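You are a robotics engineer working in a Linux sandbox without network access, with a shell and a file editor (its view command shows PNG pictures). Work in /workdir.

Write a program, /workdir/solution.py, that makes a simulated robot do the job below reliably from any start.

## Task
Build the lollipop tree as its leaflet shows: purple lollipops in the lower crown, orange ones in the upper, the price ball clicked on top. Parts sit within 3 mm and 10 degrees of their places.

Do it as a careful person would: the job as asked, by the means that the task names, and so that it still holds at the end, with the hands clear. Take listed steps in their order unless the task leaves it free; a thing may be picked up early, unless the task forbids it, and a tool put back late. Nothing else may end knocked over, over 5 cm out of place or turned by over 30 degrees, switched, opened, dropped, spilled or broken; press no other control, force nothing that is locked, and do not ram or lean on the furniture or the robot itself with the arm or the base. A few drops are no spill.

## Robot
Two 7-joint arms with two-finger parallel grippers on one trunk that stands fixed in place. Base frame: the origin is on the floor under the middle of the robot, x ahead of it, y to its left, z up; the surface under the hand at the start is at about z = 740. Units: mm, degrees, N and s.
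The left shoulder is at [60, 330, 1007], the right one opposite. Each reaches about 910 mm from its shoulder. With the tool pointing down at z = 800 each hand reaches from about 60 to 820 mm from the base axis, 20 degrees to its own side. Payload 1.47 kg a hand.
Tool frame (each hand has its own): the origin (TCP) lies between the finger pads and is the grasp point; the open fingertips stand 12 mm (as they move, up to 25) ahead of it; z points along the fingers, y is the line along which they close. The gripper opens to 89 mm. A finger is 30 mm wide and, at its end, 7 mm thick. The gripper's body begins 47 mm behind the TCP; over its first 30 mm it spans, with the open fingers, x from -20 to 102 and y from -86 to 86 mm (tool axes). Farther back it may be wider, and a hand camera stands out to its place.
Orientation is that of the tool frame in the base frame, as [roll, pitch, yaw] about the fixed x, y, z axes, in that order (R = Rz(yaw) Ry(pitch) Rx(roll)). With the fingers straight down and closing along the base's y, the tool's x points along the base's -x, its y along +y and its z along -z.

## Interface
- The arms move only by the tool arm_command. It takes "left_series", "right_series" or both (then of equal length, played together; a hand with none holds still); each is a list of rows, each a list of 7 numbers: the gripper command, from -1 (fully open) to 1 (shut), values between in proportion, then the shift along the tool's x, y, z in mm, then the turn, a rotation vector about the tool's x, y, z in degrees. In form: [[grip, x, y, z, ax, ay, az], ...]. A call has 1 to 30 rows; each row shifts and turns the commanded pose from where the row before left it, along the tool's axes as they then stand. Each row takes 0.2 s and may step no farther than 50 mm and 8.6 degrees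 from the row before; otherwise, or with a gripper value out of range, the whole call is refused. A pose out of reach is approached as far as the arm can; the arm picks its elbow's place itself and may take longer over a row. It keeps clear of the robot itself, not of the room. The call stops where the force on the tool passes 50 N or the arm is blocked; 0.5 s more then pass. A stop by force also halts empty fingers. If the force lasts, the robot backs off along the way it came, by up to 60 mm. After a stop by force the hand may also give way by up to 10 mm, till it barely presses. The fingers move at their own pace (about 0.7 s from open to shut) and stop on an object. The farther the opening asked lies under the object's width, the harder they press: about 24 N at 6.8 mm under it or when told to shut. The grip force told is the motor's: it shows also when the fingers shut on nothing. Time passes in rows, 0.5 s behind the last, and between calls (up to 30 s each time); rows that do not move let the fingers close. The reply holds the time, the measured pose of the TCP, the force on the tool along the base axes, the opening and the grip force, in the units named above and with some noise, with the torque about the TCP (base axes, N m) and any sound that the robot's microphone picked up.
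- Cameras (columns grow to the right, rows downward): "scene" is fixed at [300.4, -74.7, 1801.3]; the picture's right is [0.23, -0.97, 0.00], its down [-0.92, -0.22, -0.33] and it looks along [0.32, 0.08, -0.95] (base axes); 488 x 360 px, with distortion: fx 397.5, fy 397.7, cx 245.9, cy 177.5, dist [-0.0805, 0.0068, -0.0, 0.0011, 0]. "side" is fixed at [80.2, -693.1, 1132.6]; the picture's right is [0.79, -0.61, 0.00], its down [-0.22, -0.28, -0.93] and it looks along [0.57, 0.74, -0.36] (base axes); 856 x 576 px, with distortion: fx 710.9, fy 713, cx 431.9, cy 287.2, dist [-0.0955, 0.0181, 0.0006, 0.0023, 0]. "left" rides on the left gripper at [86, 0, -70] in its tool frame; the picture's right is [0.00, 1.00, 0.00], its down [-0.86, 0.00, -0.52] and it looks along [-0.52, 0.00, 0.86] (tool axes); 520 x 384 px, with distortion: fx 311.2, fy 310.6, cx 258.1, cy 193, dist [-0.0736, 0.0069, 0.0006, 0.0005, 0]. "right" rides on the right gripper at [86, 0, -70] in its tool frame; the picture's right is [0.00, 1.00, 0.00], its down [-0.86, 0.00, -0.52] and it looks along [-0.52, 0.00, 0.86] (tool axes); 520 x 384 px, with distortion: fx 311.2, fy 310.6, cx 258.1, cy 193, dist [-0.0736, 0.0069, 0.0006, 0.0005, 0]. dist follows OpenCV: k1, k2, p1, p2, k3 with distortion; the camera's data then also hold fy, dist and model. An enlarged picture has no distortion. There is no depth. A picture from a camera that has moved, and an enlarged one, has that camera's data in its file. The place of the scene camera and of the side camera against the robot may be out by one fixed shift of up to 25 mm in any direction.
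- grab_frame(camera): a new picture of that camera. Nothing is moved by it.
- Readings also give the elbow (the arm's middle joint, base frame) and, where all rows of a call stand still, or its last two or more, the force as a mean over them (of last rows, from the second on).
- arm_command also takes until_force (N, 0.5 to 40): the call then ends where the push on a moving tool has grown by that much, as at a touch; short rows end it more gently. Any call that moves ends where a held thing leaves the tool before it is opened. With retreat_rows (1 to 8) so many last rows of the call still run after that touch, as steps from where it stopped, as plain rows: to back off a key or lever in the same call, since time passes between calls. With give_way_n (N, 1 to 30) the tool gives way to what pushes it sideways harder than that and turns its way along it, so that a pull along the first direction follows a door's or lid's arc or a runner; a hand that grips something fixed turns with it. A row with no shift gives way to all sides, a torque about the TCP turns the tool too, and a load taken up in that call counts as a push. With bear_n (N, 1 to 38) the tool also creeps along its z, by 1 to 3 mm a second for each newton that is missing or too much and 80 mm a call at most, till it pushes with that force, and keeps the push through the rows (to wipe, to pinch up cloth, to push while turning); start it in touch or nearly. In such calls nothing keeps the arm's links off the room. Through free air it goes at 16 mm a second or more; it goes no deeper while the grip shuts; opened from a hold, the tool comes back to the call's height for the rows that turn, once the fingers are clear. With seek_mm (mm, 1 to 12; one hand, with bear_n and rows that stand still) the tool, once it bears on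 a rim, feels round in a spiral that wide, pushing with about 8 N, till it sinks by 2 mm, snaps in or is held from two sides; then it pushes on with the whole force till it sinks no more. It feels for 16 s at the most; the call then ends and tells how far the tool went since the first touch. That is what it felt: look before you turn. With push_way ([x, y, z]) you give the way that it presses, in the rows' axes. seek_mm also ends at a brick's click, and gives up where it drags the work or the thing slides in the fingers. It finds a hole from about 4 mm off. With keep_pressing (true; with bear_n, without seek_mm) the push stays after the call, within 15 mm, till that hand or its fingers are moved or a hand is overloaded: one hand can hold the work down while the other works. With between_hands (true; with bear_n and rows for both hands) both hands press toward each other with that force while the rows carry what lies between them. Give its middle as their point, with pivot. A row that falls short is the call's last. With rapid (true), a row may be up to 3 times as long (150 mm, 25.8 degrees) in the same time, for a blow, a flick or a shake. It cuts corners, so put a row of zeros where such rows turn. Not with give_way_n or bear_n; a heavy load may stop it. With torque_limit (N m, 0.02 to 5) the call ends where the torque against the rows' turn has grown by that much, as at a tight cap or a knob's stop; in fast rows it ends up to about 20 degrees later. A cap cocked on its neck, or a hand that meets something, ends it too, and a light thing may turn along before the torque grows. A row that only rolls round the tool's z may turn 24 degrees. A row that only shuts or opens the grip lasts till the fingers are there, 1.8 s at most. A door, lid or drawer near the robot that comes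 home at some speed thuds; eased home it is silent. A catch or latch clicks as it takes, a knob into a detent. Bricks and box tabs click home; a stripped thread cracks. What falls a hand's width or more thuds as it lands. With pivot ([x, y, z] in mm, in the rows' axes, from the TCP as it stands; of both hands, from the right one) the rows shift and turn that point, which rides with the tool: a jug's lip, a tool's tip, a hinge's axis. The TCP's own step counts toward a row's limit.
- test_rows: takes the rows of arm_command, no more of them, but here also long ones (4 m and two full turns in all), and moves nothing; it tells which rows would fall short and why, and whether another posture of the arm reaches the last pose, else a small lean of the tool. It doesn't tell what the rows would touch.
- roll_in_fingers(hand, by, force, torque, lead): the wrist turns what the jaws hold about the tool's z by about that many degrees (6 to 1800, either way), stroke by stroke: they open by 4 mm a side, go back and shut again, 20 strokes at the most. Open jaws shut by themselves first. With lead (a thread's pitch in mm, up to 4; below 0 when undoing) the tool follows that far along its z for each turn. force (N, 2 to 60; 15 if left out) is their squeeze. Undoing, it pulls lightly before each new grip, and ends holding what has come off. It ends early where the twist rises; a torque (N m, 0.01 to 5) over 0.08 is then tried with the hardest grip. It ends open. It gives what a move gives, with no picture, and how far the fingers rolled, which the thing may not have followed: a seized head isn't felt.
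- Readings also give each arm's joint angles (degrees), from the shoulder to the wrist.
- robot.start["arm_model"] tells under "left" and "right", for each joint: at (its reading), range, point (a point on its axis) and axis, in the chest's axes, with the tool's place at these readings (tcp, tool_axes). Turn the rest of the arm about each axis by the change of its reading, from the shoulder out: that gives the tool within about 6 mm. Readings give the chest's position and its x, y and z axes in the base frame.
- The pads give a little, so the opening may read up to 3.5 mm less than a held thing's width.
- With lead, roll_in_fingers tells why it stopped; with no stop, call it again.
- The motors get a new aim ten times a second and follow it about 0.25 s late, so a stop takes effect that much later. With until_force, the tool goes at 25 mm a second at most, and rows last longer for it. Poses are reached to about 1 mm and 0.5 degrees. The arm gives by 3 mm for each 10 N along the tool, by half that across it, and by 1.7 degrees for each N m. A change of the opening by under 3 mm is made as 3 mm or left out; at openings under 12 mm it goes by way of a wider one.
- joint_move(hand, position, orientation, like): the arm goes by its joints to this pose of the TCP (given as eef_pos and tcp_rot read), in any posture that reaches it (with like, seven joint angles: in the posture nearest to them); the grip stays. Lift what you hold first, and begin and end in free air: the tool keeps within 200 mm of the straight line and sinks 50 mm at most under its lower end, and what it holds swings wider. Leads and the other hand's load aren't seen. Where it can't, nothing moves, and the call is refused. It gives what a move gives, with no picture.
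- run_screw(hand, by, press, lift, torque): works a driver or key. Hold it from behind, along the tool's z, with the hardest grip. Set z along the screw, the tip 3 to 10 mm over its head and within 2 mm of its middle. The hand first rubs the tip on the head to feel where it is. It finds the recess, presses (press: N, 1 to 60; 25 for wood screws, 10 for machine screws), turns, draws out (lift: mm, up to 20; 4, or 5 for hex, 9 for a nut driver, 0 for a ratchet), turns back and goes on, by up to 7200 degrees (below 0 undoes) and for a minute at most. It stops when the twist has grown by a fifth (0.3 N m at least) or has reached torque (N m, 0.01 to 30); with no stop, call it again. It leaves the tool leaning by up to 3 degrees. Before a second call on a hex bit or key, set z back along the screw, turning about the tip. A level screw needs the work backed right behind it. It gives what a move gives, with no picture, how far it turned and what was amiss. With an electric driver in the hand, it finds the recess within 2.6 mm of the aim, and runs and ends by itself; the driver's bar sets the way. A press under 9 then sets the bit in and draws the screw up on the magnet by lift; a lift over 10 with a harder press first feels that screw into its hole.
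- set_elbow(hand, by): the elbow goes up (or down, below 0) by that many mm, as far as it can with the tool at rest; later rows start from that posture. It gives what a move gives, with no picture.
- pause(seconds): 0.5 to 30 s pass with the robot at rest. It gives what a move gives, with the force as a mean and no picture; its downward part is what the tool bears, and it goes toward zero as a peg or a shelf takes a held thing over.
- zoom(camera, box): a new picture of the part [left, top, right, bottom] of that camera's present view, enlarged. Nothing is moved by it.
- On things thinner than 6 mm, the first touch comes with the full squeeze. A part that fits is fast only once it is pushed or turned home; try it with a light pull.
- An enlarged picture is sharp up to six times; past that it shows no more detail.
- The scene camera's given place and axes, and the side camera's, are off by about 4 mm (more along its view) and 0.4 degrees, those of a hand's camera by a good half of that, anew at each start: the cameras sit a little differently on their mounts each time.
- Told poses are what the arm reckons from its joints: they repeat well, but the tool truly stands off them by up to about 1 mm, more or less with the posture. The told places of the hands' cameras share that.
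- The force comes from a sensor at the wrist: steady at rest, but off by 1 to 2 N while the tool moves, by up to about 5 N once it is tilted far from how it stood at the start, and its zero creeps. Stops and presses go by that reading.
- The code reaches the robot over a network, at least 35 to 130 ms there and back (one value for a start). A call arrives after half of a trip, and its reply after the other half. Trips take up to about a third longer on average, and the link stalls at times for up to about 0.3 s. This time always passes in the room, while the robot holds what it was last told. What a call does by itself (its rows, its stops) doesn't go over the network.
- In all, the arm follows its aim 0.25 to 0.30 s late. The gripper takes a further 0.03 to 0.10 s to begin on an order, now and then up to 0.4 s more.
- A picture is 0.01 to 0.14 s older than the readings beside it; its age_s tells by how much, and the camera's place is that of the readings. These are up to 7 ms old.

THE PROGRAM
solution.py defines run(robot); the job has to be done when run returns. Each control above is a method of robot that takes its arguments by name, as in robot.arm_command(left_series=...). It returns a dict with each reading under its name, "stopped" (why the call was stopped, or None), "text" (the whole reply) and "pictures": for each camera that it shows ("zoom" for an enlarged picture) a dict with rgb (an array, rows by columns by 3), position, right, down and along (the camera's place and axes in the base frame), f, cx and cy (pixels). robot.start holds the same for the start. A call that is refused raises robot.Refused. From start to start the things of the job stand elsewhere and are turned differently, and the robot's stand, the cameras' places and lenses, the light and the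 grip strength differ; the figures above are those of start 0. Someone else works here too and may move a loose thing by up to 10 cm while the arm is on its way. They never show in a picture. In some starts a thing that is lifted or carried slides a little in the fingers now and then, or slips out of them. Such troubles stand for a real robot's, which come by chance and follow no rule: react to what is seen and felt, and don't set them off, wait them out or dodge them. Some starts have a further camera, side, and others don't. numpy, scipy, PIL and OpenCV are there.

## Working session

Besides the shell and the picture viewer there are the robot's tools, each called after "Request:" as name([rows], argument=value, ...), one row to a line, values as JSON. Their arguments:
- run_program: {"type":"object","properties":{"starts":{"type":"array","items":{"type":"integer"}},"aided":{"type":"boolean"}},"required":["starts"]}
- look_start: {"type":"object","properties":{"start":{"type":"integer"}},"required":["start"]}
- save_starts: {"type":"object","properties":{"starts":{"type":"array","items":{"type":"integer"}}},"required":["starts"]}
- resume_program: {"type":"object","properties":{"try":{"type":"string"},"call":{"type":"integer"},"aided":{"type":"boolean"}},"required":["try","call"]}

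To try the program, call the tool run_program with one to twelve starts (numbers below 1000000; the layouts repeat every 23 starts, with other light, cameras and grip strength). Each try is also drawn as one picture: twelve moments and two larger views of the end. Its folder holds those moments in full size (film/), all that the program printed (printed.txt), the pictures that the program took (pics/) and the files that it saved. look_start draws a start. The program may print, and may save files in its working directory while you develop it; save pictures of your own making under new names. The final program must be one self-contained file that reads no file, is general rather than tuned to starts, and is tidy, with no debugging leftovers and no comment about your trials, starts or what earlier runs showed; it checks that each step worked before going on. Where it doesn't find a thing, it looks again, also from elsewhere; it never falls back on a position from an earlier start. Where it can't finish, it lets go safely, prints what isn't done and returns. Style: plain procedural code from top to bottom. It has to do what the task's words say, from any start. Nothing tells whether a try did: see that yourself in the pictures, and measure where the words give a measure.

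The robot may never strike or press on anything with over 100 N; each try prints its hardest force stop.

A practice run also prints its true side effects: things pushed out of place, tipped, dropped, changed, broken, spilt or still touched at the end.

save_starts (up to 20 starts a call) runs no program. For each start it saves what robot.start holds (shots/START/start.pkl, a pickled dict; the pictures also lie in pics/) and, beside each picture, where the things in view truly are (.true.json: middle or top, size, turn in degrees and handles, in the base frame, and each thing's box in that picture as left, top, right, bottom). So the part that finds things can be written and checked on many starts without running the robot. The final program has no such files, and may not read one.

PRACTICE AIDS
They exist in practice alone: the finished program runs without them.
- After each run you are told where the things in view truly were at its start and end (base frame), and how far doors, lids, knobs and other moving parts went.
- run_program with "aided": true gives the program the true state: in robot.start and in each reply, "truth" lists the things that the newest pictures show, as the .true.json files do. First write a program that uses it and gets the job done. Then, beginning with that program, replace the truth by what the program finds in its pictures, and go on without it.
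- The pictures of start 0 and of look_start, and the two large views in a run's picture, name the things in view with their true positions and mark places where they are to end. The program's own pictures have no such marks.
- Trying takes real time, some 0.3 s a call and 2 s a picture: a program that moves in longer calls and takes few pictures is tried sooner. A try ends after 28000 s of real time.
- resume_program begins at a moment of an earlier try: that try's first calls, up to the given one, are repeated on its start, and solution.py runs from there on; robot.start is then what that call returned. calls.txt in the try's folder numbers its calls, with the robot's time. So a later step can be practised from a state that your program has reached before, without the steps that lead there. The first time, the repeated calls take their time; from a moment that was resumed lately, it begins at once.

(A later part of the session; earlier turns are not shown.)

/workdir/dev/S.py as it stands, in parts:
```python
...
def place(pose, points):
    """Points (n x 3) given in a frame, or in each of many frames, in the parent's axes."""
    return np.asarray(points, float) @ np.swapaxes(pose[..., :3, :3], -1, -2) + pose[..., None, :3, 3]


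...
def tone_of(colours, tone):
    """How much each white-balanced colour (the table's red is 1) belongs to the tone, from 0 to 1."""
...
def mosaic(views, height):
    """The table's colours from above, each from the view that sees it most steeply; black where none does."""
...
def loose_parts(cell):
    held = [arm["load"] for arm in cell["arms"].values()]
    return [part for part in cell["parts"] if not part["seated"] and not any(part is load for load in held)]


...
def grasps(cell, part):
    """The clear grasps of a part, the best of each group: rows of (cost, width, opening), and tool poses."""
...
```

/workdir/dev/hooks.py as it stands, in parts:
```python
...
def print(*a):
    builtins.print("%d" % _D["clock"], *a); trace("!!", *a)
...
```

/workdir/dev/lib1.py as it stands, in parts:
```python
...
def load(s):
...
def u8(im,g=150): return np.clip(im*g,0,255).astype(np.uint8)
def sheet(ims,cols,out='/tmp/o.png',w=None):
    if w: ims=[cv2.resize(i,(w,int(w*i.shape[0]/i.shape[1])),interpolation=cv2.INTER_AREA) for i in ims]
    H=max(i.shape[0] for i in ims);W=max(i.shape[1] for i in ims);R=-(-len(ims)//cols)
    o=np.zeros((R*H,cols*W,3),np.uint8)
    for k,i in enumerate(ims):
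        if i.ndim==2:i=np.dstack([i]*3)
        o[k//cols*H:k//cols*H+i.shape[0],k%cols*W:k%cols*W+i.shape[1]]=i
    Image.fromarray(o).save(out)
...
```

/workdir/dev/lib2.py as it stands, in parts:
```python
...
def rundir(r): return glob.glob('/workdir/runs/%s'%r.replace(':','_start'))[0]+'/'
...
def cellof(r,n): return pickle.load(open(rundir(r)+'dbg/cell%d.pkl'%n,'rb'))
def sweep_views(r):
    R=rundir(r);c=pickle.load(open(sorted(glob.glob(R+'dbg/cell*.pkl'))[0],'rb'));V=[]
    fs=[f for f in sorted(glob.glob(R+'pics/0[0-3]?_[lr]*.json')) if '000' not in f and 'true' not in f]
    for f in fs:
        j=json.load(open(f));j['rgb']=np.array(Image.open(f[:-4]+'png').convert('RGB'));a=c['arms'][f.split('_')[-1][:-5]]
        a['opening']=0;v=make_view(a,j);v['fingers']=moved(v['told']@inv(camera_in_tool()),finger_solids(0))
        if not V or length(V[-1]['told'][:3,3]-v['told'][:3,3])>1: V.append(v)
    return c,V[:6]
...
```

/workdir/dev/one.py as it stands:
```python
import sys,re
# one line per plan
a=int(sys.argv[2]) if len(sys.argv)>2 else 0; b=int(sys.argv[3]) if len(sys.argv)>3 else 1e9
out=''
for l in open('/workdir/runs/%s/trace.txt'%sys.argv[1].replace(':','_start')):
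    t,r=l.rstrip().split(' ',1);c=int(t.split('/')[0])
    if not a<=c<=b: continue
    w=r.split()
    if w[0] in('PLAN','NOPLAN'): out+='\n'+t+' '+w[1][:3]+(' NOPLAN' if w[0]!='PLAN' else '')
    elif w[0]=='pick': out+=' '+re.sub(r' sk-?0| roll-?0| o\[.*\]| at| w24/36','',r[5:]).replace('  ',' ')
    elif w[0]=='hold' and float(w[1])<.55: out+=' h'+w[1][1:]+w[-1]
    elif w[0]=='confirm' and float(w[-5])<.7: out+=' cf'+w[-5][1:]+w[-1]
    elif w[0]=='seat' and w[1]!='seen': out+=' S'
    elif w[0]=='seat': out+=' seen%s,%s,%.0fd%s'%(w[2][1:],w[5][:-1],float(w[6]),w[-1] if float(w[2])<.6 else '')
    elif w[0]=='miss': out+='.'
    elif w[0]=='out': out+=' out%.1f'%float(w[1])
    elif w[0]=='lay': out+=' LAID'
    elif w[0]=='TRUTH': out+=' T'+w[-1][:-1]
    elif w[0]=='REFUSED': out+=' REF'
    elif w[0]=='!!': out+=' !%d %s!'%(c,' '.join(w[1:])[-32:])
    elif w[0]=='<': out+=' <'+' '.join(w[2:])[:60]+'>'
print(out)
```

Request:
run_program(starts=[4,5,6,7], aided=true)

```text
start 4: the program ran to its end; ended at 642 s after 462 calls; force stops 0; side effects: none; picture: runs/017_start4/film.png
truly, at the start (base frame, mm): black tree stand middle [575.0, 60.0, 817.0], turned -90.0 degrees; wide crown middle [405.0, 384.0, 761.0], turned 76.0 degrees; lollipop middle [715.0, 90.0, 748.0], turned -114.0 degrees; lollipop middle [751.0, 287.0, 754.0], turned -117.0 degrees; lollipop middle [428.0, 196.0, 748.0], turned -98.0 degrees; lollipop middle [722.0, -143.0, 748.0], turned -145.0 degrees; lollipop middle [637.0, -184.0, 748.0], turned -125.0 degrees; narrow crown middle [706.0, -23.0, 761.0], turned -105.0 degrees; lollipop middle [444.0, 54.0, 748.0], turned -25.0 degrees; lollipop middle [599.0, -89.0, 748.0], turned 36.0 degrees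; lollipop middle [452.0, -59.0, 748.0], turned -9.0 degrees; lollipop middle [583.0, -228.0, 748.0], turned 176.0 degrees; lollipop middle [789.0, -264.0, 748.0], turned -167.0 degrees; white spacer middle [505.0, 538.0, 755.0], turned -93.0 degrees; red price ball middle [457.0, -405.0, 764.0], turned -156.0 degrees; wooden lollipop rack middle [540.0, -185.0, 756.0], turned -90.0 degrees
truly, at the end (base frame, mm): black tree stand middle [575.0, 60.0, 817.0], turned -90.0 degrees; wide crown middle [572.0, 59.0, 781.0], turned -162.0 degrees; lollipop middle [632.0, 42.0, 805.0], turned 12.0 degrees; lollipop middle [576.0, 1.0, 805.0], turned 140.0 degrees; lollipop middle [611.0, 108.0, 805.0], turned 38.0 degrees; lollipop middle [541.0, 108.0, 805.0], turned 96.0 degrees; lollipop middle [520.0, 42.0, 805.0], turned 14.0 degrees; narrow crown middle [576.0, 63.0, 853.0], turned -90.0 degrees; lollipop middle [613.0, 72.0, 883.0], turned -15.0 degrees; lollipop middle [576.0, 99.0, 883.0], turned 177.0 degrees; lollipop middle [599.0, 28.0, 883.0], turned 145.0 degrees; lollipop middle [583.0, -228.0, 748.0], turned 176.0 degrees; lollipop middle [553.0, 28.0, 883.0], turned -145.0 degrees; white spacer middle [576.0, 60.0, 817.0], turned 126.0 degrees; red price ball middle [575.0, 60.0, 906.0], turned -143.0 degrees; wooden lollipop rack middle [540.0, 305.0, 756.0], turned -90.0 degrees
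632 Trying again: no orange lollipop can be taken
632 Trying again: no orange lollipop can be taken
632 Trying again: no orange lollipop can be taken
632 Trying again: no orange lollipop can be taken
632 Trying again: no orange lollipop can be taken
632 Trying again: no orange lollipop can be taken
632 Trying again: no orange lollipop can be taken
632 Trying again: no orange lollipop can be taken
632 Trying again: no orange lollipop can be taken
641 Not done: orange lollipop

start 5: the program ran to its end; ended at 756 s after 556 calls; force stops 0; side effects: none; picture: runs/017_start5/film.png
truly, at the start (base frame, mm): black tree stand middle [691.0, -58.0, 817.0], turned 166.0 degrees; wide crown middle [755.0, 364.0, 761.0], turned 67.0 degrees; lollipop middle [700.0, 184.0, 748.0], turned -51.0 degrees; lollipop middle [436.0, 235.0, 748.0], turned 53.0 degrees; lollipop middle [601.0, 101.0, 748.0], turned 168.0 degrees; lollipop middle [507.0, -162.0, 748.0], turned 159.0 degrees; lollipop middle [376.0, -230.0, 748.0], turned 33.0 degrees; narrow crown middle [685.0, -231.0, 761.0], turned -116.0 degrees; lollipop middle [728.0, 72.0, 748.0], turned -104.0 degrees; lollipop middle [357.0, 18.0, 748.0], turned 173.0 degrees; lollipop middle [632.0, -461.0, 748.0], turned -156.0 degrees; lollipop middle [537.0, -9.0, 748.0], turned 21.0 degrees; lollipop middle [862.0, -323.0, 748.0], turned 67.0 degrees; white spacer middle [627.0, 402.0, 755.0], turned 159.0 degrees; red price ball middle [470.0, -466.0, 764.0], turned -59.0 degrees; wooden lollipop rack middle [540.0, 205.0, 756.0], turned -90.0 degrees
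truly, at the end (base frame, mm): black tree stand middle [691.0, -58.0, 817.0], turned 166.0 degrees; wide crown middle [695.0, -56.0, 781.0], turned 24.0 degrees; lollipop middle [662.0, -109.0, 805.0], turned 57.0 degrees; lollipop middle [745.0, -34.0, 805.0], turned 54.0 degrees; lollipop middle [685.0, 1.0, 805.0], turned 152.0 degrees; lollipop middle [634.0, -45.0, 805.0], turned 153.0 degrees; lollipop middle [731.0, -101.0, 805.0], turned 148.0 degrees; narrow crown middle [693.0, -55.0, 853.0], turned -120.0 degrees; lollipop middle [695.0, -97.0, 883.0], turned -169.0 degrees; lollipop middle [730.0, -66.0, 883.0], turned 83.0 degrees; lollipop middle [711.0, -23.0, 883.0], turned 146.0 degrees; lollipop middle [665.0, -28.0, 883.0], turned 78.0 degrees; lollipop middle [656.0, -73.0, 883.0], turned 131.0 degrees; white spacer middle [692.0, -58.0, 817.0], turned 24.0 degrees; red price ball middle [691.0, -58.0, 906.0], turned 155.0 degrees; wooden lollipop rack middle [540.0, 205.0, 756.0], turned -90.0 degrees
755 The tree is built.

start 6: the program ran to its end; ended at 842 s after 609 calls; force stops 0; side effects: none; picture: runs/017_start6/film.png
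truly, at the start (base frame, mm): black tree stand middle [541.0, 53.0, 817.0], turned 85.0 degrees; wide crown middle [780.0, 446.0, 761.0], turned 60.0 degrees; lollipop middle [474.0, 408.0, 748.0], turned -11.0 degrees; lollipop middle [753.0, 220.0, 748.0], turned 163.0 degrees; lollipop middle [729.0, 338.0, 748.0], turned 100.0 degrees; lollipop middle [395.0, -68.0, 748.0], turned -6.0 degrees; lollipop middle [728.0, -150.0, 748.0], turned -1.0 degrees; narrow crown middle [687.0, 32.0, 761.0], turned -60.0 degrees; lollipop middle [699.0, 257.0, 748.0], turned 2.0 degrees; lollipop middle [626.0, 252.0, 748.0], turned 43.0 degrees; lollipop middle [602.0, -325.0, 748.0], turned -15.0 degrees; lollipop middle [657.0, -103.0, 748.0], turned -172.0 degrees; lollipop middle [370.0, -204.0, 748.0], turned 142.0 degrees; white spacer middle [437.0, 301.0, 755.0], turned -96.0 degrees; red price ball middle [606.0, -234.0, 764.0], turned 98.0 degrees; wooden lollipop rack middle [540.0, -185.0, 756.0], turned -90.0 degrees
truly, at the end (base frame, mm): black tree stand middle [541.0, 53.0, 817.0], turned 85.0 degrees; wide crown middle [542.0, 57.0, 781.0], turned 85.0 degrees; lollipop middle [487.0, 76.0, 805.0], turned -52.0 degrees; lollipop middle [573.0, 3.0, 805.0], turned 137.0 degrees; lollipop middle [547.0, 112.0, 805.0], turned 70.0 degrees; lollipop middle [599.0, 67.0, 805.0], turned 29.0 degrees; lollipop middle [504.0, 8.0, 805.0], turned -115.0 degrees; narrow crown middle [540.0, 56.0, 853.0], turned -59.0 degrees; lollipop middle [568.0, 83.0, 883.0], turned -36.0 degrees; lollipop middle [538.0, 14.0, 883.0], turned 147.0 degrees; lollipop middle [504.0, 44.0, 883.0], turned 50.0 degrees; lollipop middle [578.0, 38.0, 883.0], turned 72.0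 degrees; lollipop middle [521.0, 87.0, 883.0], turned -15.0 degrees; white spacer middle [542.0, 53.0, 817.0], turned -131.0 degrees; red price ball middle [541.0, 53.0, 906.0], turned 63.0 degrees; wooden lollipop rack middle [524.0, 294.0, 756.0], turned -84.0 degrees
227 Trying again: the price ball slipped out of the fingers
354 Trying again: the purple lollipop isn't where it was
841 The tree is built.

start 7: the program ran to its end; ended at 749 s after 551 calls; force stops 0; side effects: none; picture: runs/017_start7/film.png
truly, at the start (base frame, mm): black tree stand middle [493.0, 111.0, 817.0], turned -177.0 degrees; wide crown middle [716.0, 287.0, 761.0], turned -148.0 degrees; lollipop middle [406.0, 381.0, 748.0], turned 45.0 degrees; lollipop middle [656.0, 129.0, 748.0], turned 35.0 degrees; lollipop middle [406.0, 292.0, 748.0], turned 94.0 degrees; lollipop middle [652.0, -73.0, 748.0], turned 8.0 degrees; lollipop middle [793.0, -67.0, 748.0], turned -111.0 degrees; narrow crown middle [784.0, 157.0, 761.0], turned -105.0 degrees; lollipop middle [387.0, 402.0, 748.0], turned 68.0 degrees; lollipop middle [501.0, -35.0, 748.0], turned 39.0 degrees; lollipop middle [761.0, 43.0, 748.0], turned 165.0 degrees; lollipop middle [661.0, 24.0, 748.0], turned 70.0 degrees; lollipop middle [669.0, -195.0, 748.0], turned 15.0 degrees; white spacer middle [716.0, 409.0, 755.0], turned -8.0 degrees; red price ball middle [713.0, -333.0, 764.0], turned -71.0 degrees; wooden lollipop rack middle [590.0, 355.0, 756.0], turned -90.0 degrees
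truly, at the end (base frame, mm): black tree stand middle [494.0, 111.0, 817.0], turned -177.0 degrees; wide crown middle [492.0, 107.0, 781.0], turned -110.0 degrees; lollipop middle [477.0, 168.0, 805.0], turned -58.0 degrees; lollipop middle [540.0, 75.0, 805.0], turned 127.0 degrees; lollipop middle [542.0, 145.0, 805.0], turned 5.0 degrees; lollipop middle [435.0, 112.0, 805.0], turned -166.0 degrees; lollipop middle [474.0, 55.0, 805.0], turned -44.0 degrees; narrow crown middle [495.0, 114.0, 853.0], turned -110.0 degrees; lollipop middle [507.0, 148.0, 883.0], turned 91.0 degrees; lollipop middle [533.0, 110.0, 883.0], turned -52.0 degrees; lollipop middle [463.0, 135.0, 883.0], turned 177.0 degrees; lollipop middle [461.0, 89.0, 883.0], turned -82.0 degrees; lollipop middle [505.0, 73.0, 883.0], turned 56.0 degrees; white spacer middle [494.0, 111.0, 817.0], turned -110.0 degrees; red price ball middle [494.0, 111.0, 906.0], turned -8.0 degrees; thick gum packet middle [591.0, -541.0, 758.0], turned 0.0 degrees
691 Trying again: the orange lollipop slipped out of the fingers
748 The tree is built.
```

```bash
cd /workdir && for s in 4 5 6 7; do echo == $s; python3 dev/one.py 017:$s | sed 's/ w25.37//' | cut -c1-260; done
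```

```text
== 4

76/68 wid l c0.9 [403 378] w30/42 a48 S.. out0.2 seen.84,0.1,0d T-0.0
131/100 spa l c1.4 [505 536] a-48 S.. out0.7 seen.00,0.2,0d T0.0
172/127 nar l c1.7 [704 -25] w12/24 a-8 S.. out0.2 seen.99,-0.0,0d T0.0
213/155 pri l c0.4 [ 456 -404] w35/47 a-38 S... <snap> out0.0 seen.00,-0.0,0d T0.1
257/190 pur l c2.7 [681 104] a-68 S.. out-1.4 seen.99,-0.5,4d T-0.1
293/218 pur l c3.4 [391 201] a-75 S... out-1.1 seen.96,0.4,4d T0.3
332/250 pur l c1.9 [717 303] a-68 S.. out-1.0 seen.00,0.2,4d T-0.3
374/279 pur r c2.2 [ 703 -114] a-68 S.. out-1.0 seen.00,-0.2,3d T-0.1
420/310 pur r c6.4 [ 609 -164] w25/31 a-82 roll-12 S.. out-0.3 seen.98,-0.2,4d T-0.3
472/338 ora l c1.5 [428 20] a-68 S.. out-0.8 seen.96,-0.4,3d T0.1
517/368 ora l c2.4 [445 -95] a-68 S.. out-0.3 seen.00,0.4,4d T0.1
552/396 ora r c2.2 [ 619 -117] a-75 S... out-0.5 seen.86,-0.6,4d T-0.1
597/430 ora r c5.0 [ 781 -230] a-82 roll12 S.. out-0.7 seen.90,-0.2,3d T-0.3
632/458 ora NOPLAN !632  no orange lollipop can be taken!
632/458 ora NOPLAN !632  no orange lollipop can be taken!
632/458 ora NOPLAN !632  no orange lollipop can be taken!
632/458 ora NOPLAN !632  no orange lollipop can be taken!
632/458 ora NOPLAN !632  no orange lollipop can be taken!
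632/458 ora NOPLAN !632  no orange lollipop can be taken!
632/458 ora NOPLAN !632  no orange lollipop can be taken!
632/458 ora NOPLAN !632  no orange lollipop can be taken!
632/458 ora NOPLAN !632  no orange lollipop can be taken! !641 Not done: orange lollipop!
== 5

80/75 wid l c1.1 [753 360] w30/42 a48 S.. out0.3 seen.85,-0.1,0d T-0.0
135/106 spa l c3.1 [626 402] a36 S.. h.23#25 h.23#26 out-0.6 seen.97,-0.2,0d T-0.0
178/135 nar l c1.7 [ 683 -233] w12/24 a-32 S.. out0.4 seen.96,-0.0,0d T-0.0
219/165 pri r c0.3 [ 469 -466] w35/47 a7 S.. <snap> out0.5 seen.99,0.1,0d T0.1
267/197 pur l c1.6 [463 214] a-68 S.. out-0.5 seen.96,-0.1,4d T-0.0
309/227 pur r c1.9 [ 394 -259] a-68 S.. out0.3 seen.97,0.8,4d T0.1
355/256 pur l c2.2 [608 134] a45 S... out-1.6 seen.99,-0.6,3d T0.0
399/288 pur l c2.2 [673 162] a-68 S REF.. out0.0 seen.96,1.3,4d T-0.4
435/316 pur r c4.3 [ 519 -129] a-75 S REF REF.. out-1.1 seen.96,-0.0,3d T-0.4
478/347 ora l c1.9 [361 52] a-75 S.. out-0.6 seen.93,-0.2,4d T-0.2
518/376 ora r c2.3 [ 617 -429] a-68 S.. out0.1 seen.96,-0.6,4d T-0.6
561/406 ora r c2.4 [694 79] a45 S.. out-0.7 seen.99,-0.8,4d T-1.1
600/435 ora r c3.4 [549 -41] a-82 S.... out0.0 seen.83,0.5,4d T-0.1
650/474 ora r LAYING c9.2 [ 894 -336] a113 sk-40 roll3 LAID
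695/494 ora l c1.7 [350  0] a-68 S.. out-0.2 seen.00,0.4,4d T-0.5 seen.00,0.3,0d seen.97,-0.6,3d seen.95,0.0,3d seen.93,-0.6,4d seen.94,-0.7,3d seen.96,-0.6,4d seen.96,-0.4,3d seen.95,-0.6,3d seen.98,-0.3,4d seen.85,-0.3,3d seen.97,-0.7,4d !755 The tree is bui
== 6

70/63 wid l c1.2 [776 442] w30/42 a-36 S S.. out0.9 seen.90,0.0,0d T-0.0
126/98 spa l c1.3 [435 301] a-48 S.. out0.3 seen.00,0.2,0d T0.0
168/127 nar l c1.5 [686 29] w12/24 a4 S.. out0.2 seen.98,-0.1,0d T-0.0
209/156 pri l c0.3 [ 603 -233] w35/47 a-23 <stopped in row 9 (left hand): the held thing left the tool; > !227  ball slipped out of the fingers!
258/193 pri r c2.7 [ 852 -484] w35/47 a-112 S... <snap> out0.3 seen.99,2.1,0d T0.1
297/227 pur l c1.6 [ 390 -101] a-68 S.. out-0.3 seen.95,-0.3,4d T1.0
342/259 pur cf.09#85 !354 rple lollipop isn't where it was!
359/268 pur l c3.6 [761 253] a-75 S REF.. out-0.5 seen.92,0.3,4d T0.4
397/297 pur l LAYING c3.3 [761 343] a-82 LAID
440/315 pur r c1.6 [369 -19] a-68 S.. out-0.1 seen.96,0.6,4d T-0.9
480/344 pur r LAYING c3.8 [ 759 -160] a-98 LAID
521/362 pur r c2.0 [368 -17] a-68 S.. out-0.5 seen.97,-0.5,4d T-0.7
553/388 pur l c8.3 [466 373] a75 sk40 roll-3 S... out-1.0 seen.90,5.4,5d r PRESSING c2.4 [459 83] w25/37 a-30 h.10#164 h.03#165 seen.00,-0.3,4d T-1.4
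637/434 ora r c2.2 [652 -69] a-75 S.. out-0.3 seen.95,-0.8,4d T-0.3
671/461 ora l c1.5 [699 222] a-67 S.. out-0.3 seen.00,-0.7,5d T-0.4
711/491 ora l c2.1 [648 227] a-75 S.. out-0.4 seen.00,0.4,4d T-0.1
747/520 ora l c1.5 [ 390 -175] a-68 S.. out-0.4 seen.00,-0.3,3d T-0.5
783/548 ora r c1.5 [ 592 -359] a-68 S.. out0.3 seen.98,-0.5,3d T-0.8 seen.00,0.1,0d seen.97,-0.7,3d seen.95,-0.7,3d seen.94,-0.5,3d seen.98,-0.7,4d seen.95,-0.6,4d seen.89,-0.7,3d seen.97,-0.5,3d seen.89,-0.8,4d seen.91,-0.4,3d seen.88,-0.7,3d !841 The tree is
== 7

76/65 wid l c0.9 [719 287] w30/42 a48 S.. out0.9 seen.86,0.1,0d T0.0
125/95 spa l c1.2 [716 408] a-36 S.. out-0.1 seen.00,0.2,0d T0.0
163/122 nar l c1.7 [783 153] w12/24 a-8 S.. out1.0 seen.97,0.2,0d T-0.0
203/150 pri r c0.3 [ 713 -334] w35/47 a0 S.. <snap> out0.3 seen.99,0.2,0d T0.1
246/182 pur l c1.7 [441 293] a-68 S.. out-0.3 seen.00,-0.3,4d T-0.1
287/212 pur l c2.3 [676 99] a-75 S.. out-1.3 seen.96,-0.7,4d T-0.2
321/240 pur l c1.6 [431 355] a-68 S.. out-1.4 seen.96,-0.4,4d T-0.2
359/267 pur l c2.0 [760 -55] a45 S.. out-1.4 seen.98,-0.6,4d T-0.5
394/295 pur r LAYING c9.0 [ 657 -107] w25/31 a-75 sk40 roll-4 LAID
433/314 pur l c1.6 [380 -83] a-68 S.. out-0.2 seen.96,-0.6,4d T-0.7
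472/343 ora l c1.4 [522 -63] a-68 S... out-0.3 seen.94,-0.2,4d T-0.2
512/376 ora l c2.6 [419 407] a-75 S.. out-1.0 seen.91,-0.6,3d T-1.3
548/403 ora r c2.7 [ 663 -161] w25/31 a-68 S.. out-0.8 seen.00,-0.4,4d T-0.2
588/432 ora l c4.9 [770 77] a-82 roll12 S.. out-0.7 seen.98,-0.4,3d T-0.1
630/461 ora r LAYING c3.5 [694 11] a-90 LAID
678/481 ora r c1.9 [ 436 -138] a-68 <stopped in row 10 (right hand): the held thing left the tool> !691 lipop slipped out of the fingers!
695/492 ora l c2.0 [ 452 -128] a-75 S.. out-0.7 seen.96,0.5,4d T-0.3 seen.00,0.5,0d seen.98,-0.6,3d seen.95,-0.8,4d seen.97,-0.5,3d seen.96,-0.9,4d seen.95,-0.6,4d seen.89,-0.5,3d seen.89,-0.4,3d seen.88,-0.7,4d seen.95,-0.6,3d seen.87,-0.6,3d !748 The tree is
```

View /workdir/runs/017_start6/film.png

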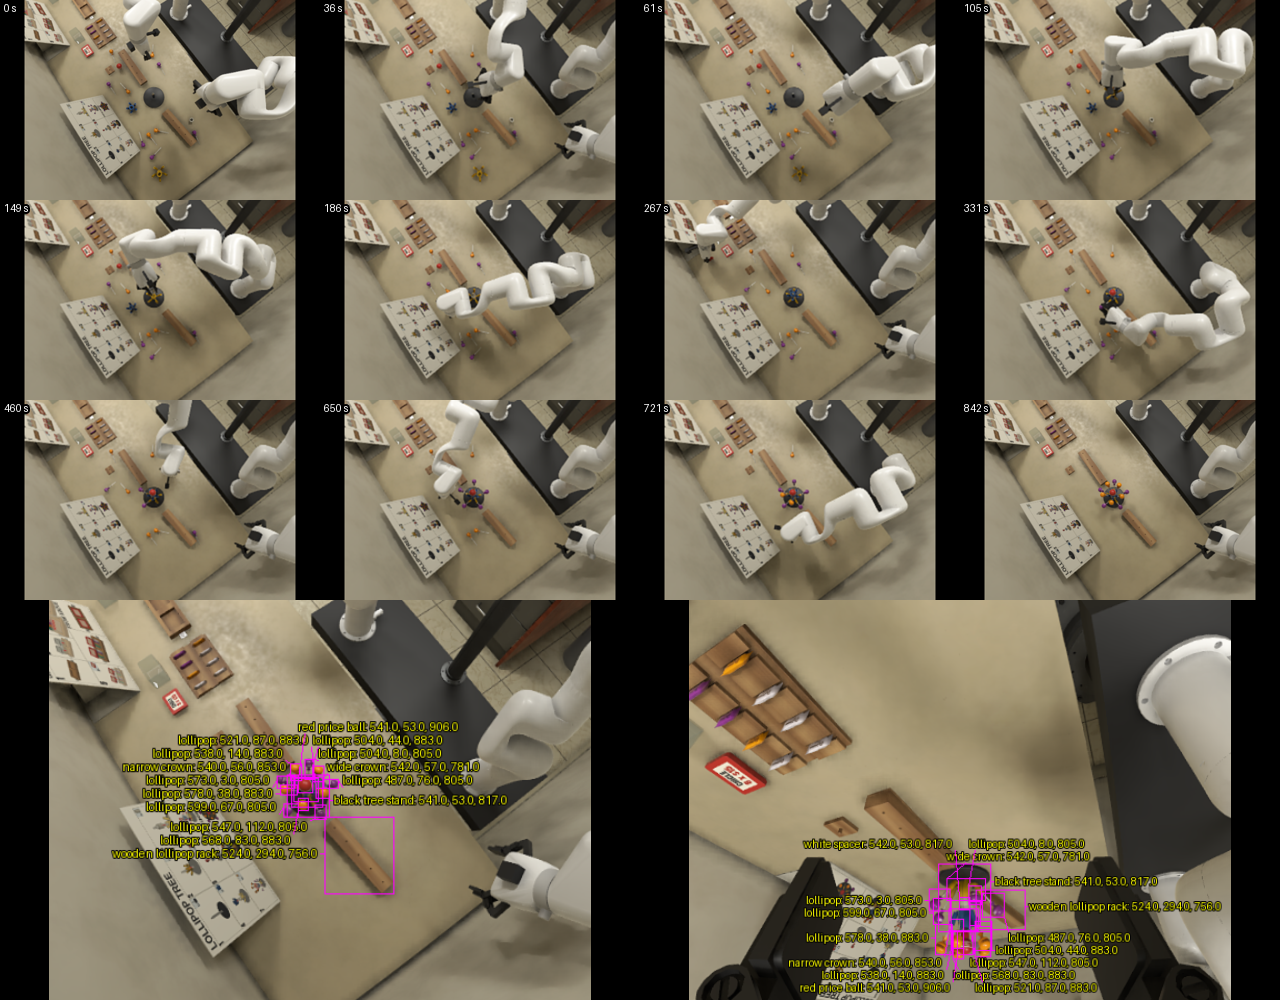

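```bash
cd /workdir/dev && python3 - <<'E'
from lib2 import *
last={}
for l in open(rundir('017:6')+'trace.txt'):
    w=l.split()
    if w[-1][0]!='#': continue
    d=pickle.load(open(rundir('017:6')+'dbg/%s.pkl'%w[-1][1:],'rb'))
    for t in d['truth']:
        if 'rack' in t['name'] or 'ball' in t['name'] and 200<int(w[0].split('/')[0])<270:
            k=(t['name'],t['centre'][1]>0)
            if last.get(k)!=t['centre']: print(w[0],w[1],t['name'],t['centre'],t.get('yaw'));last[k]=t['centre']
E
awk -F/ '$1>=205 && $1<=260' ../runs/017_start6/trace.txt | grep -v anchor | cut -c1-220; awk -F/ '$1>=678 && $1<=696' ../runs/017_start7/trace.txt | grep -v anchor | cut -c1-220
```

```text
85/69 confirm wooden lollipop rack [524.0, 294.0, 756.0] -84.0
101/78 hold wooden lollipop rack [540.0, -185.0, 756.0] -90.0
205/150 hold red price ball [606.0, -234.0, 764.0] 98.0
263/196 confirm red price ball [848.0, -482.0, 757.0] 73.0
205/150 hold 0.96 [0.4 -0.3 0.0] 0.39 #40
205/150  out 0.25
209/154  seat seen 0.98 [-0.3 0.3 -0.1] 0.23 #43
209/156  TRUTH [540.0 55.0 853.0] 0 off [-0.6 -1.3 -0.0]
209/156 PLAN price ball l c1.0 at [ 604 -234] w35/47 a-22 sk-0 o[ 0. 10.] roll-0
215/158  leg left [45.9 50.0 -0.2 65.6 1.4 41.9 -3.0] [-0.6 0.0 1.1 -0.1 -1.2 0.1 0.3]
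215/159 confirm price ball 0.99 [-0.6 1.5 0.3] #44
215/159 pick l c0.3 at [ 603 -233] w35/47 a-23 sk-0 o[ 0. 10.] roll-0
227/164   < arm_command stopped in row 9 (left hand): the held thing left the tool; the commanded pose is now the measured one 
227/164 !! Trying again: the price ball slipped out of the fingers
229/165  leg left [45.9 29.0 0.0 78.6 -0.0 41.2 -0.0] [-1.0 -0.0 1.3 0.3 -0.9 -0.2 0.3]
234/168  leg left [77.5 55.8 -14.1 45.8 -40.6 71.7 54.0] [0.0 0.3 -0.2 -0.5 0.2 0.3 -0.2]
238/173  leg left [45.8 26.4 0.3 43.9 -0.1 103.1 -0.0] [-2.2 -0.3 4.3 0.7 -2.3 -0.4 1.1]
240/174  leg left [14.4 55.8 14.1 45.8 40.6 71.7 -54.0] [-1.1 0.6 3.2 -0.5 -2.9 -0.3 1.0]
244/177  leg left [9.1 -48.8 -0.2 132.7 -5.8 74.5 9.0] [-0.7 0.1 0.3 -0.1 0.6 0.1 -0.6]
245/179  leg left [18.2 -30.5 0.3 129.0 -12.9 50.3 24.0] [-0.9 0.1 0.7 -0.1 0.4 0.0 -0.2]
247/181  leg left [-14.5 -11.1 22.1 117.5 -14.1 32.5 15.0] [1.4 0.2 -1.3 -0.2 -0.7 0.2 0.3]
251/184  leg left [-34.3 -30.9 -4.2 130.3 17.4 85.4 75.0] [-1.2 -0.2 0.9 0.0 0.4 0.1 -0.2]
254/186  leg right [9.1 -48.8 -0.1 132.7 -5.7 74.5 9.0] [-0.4 0.1 0.2 0.0 0.1 -0.0 -0.4]
256/188  leg right [18.1 -30.5 0.4 129.0 -12.9 50.3 24.0] [-1.1 0.1 0.9 -0.1 1.0 0.0 -0.5]
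258/191  leg right [-14.6 -11.1 22.2 117.5 -14.1 32.5 15.0] [1.6 0.2 -1.4 -0.1 -0.3 0.2 0.1]
258/193 PLAN price ball r c3.3 at [ 852 -485] w35/47 a-112 sk-0 o[ 0. 16.] roll-0
678/481 confirm orange lollipop 0.92 [1.9 -0.7 0.0] #192
678/481 PLAN orange lollipop r c2.6 at [ 436 -137] w25/37 a-68 sk-0 o[ 8. 17.] roll-0
680/482  leg right [-14.1 -4.3 47.3 138.7 -16.1 42.4 -90.0] [2.0 0.1 -2.0 -0.1 -0.5 0.1 0.5]
680/483 confirm orange lollipop 0.95 [0.1 -0.0 0.1] #193
680/483 pick r c1.9 at [ 436 -138] w25/37 a-68 sk-0 o[ 8. 17.] roll-0
691/488   < arm_command stopped in row 10 (right hand): the held thing left the tool; the commanded pose is now the measured one 
691/488 !! Trying again: the orange lollipop slipped out of the fingers
693/489  leg right [28.3 -42.0 0.0 153.4 0.0 37.5 0.0] [-0.4 -0.1 0.3 0.2 0.5 -0.2 -0.6]
695/492 PLAN orange lollipop l c2.7 at [ 453 -130] w25/37 a-75 sk-0 o[-0. 17.] roll-0
```

```bash
cd /workdir/dev && python3 - <<'E'
from lib2 import *
c=cellof('017:4',458);p=loose_parts(c)[0];print(p['pose'][:3,3],p['pose'][:3,2],len(grasps(c,p)[0]))
for s in c['clutter']: print(s[0][:3,3],s[0][:2,0],s[1])
_,V=sweep_views('017:4');m=cv2.resize(u8(mosaic(V,16)),None,fx=3,fy=3,interpolation=cv2.INTER_CUBIC)
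for s in c['clutter']:
    P=place(s[0],np.array([[1,1,0],[1,-1,0],[-1,-1,0],[-1,1,0]])*s[1]);cv2.polylines(m,[np.c_[P[:,1]+851,P[:,0]-149].astype(np.int32)],True,(0,255,0))
Image.fromarray(m[150:750,200:1100]).save('/tmp/o.png')
E
```

```text
[ 583.71 -193.72  752.86] [0.08 0.99 0.14] 0
[ 580.5 -518.5  755. ] [0. 1.] [97.5 76.5 15. ]
[539.27 304.86 756.  ] [-0.  1.] [130.  25.  16.]
[ 541.12 -185.17  755.98] [-0.  1.] [130.  25.  16.]
[ 571.5 -736.   755. ] [0. 1.] [75.  46.5 15. ]
[ 669. -259.  755.] [-1.  0.] [27. 24. 15.]
[ 840.62 -783.03  755.  ] [0.24 0.97] [45.57 12.1  15.  ]
[1035.6 -810.7  755. ] [0.32 0.95] [48.06 30.99 15.  ]
[ 721.5 -460.   755. ] [0. 1.] [42.  31.5 15. ]
```

View /tmp/o.png

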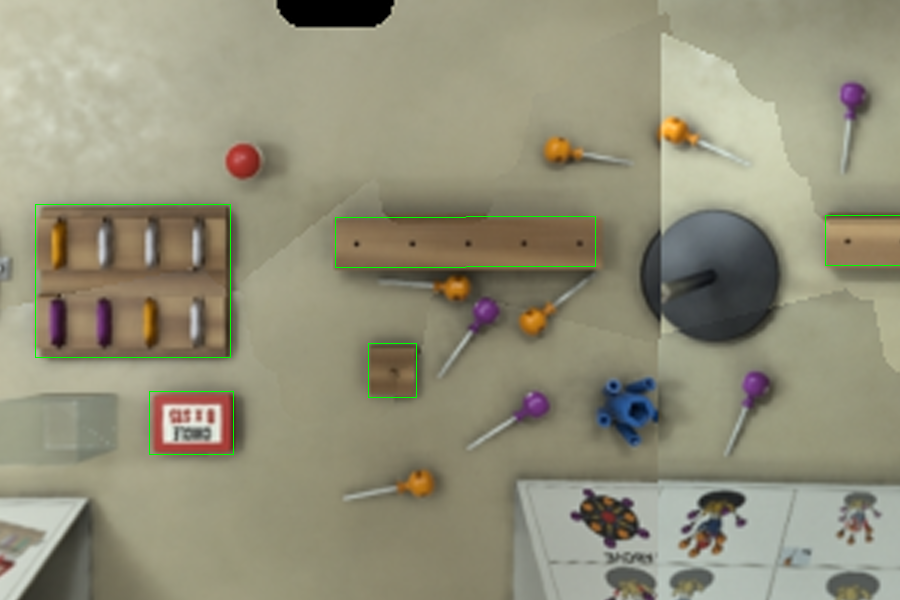

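```bash
cd /workdir/dev && python3 - <<'E'
from lib2 import *
ims=[]
for r in ['012:0','012:1','012:2','012:3','017:4','017:5','017:6','017:7']:
    c,V=sweep_views(r);m=mosaic(V,16)[90:260,:200];p=tone_of(m,'pale')
    ims+=[cv2.resize(np.r_[u8(m),np.dstack([u8(p,255)]*3)],None,fx=1.5,fy=1.5)]
sheet(ims,4)
E
```

```text
(no output)
```

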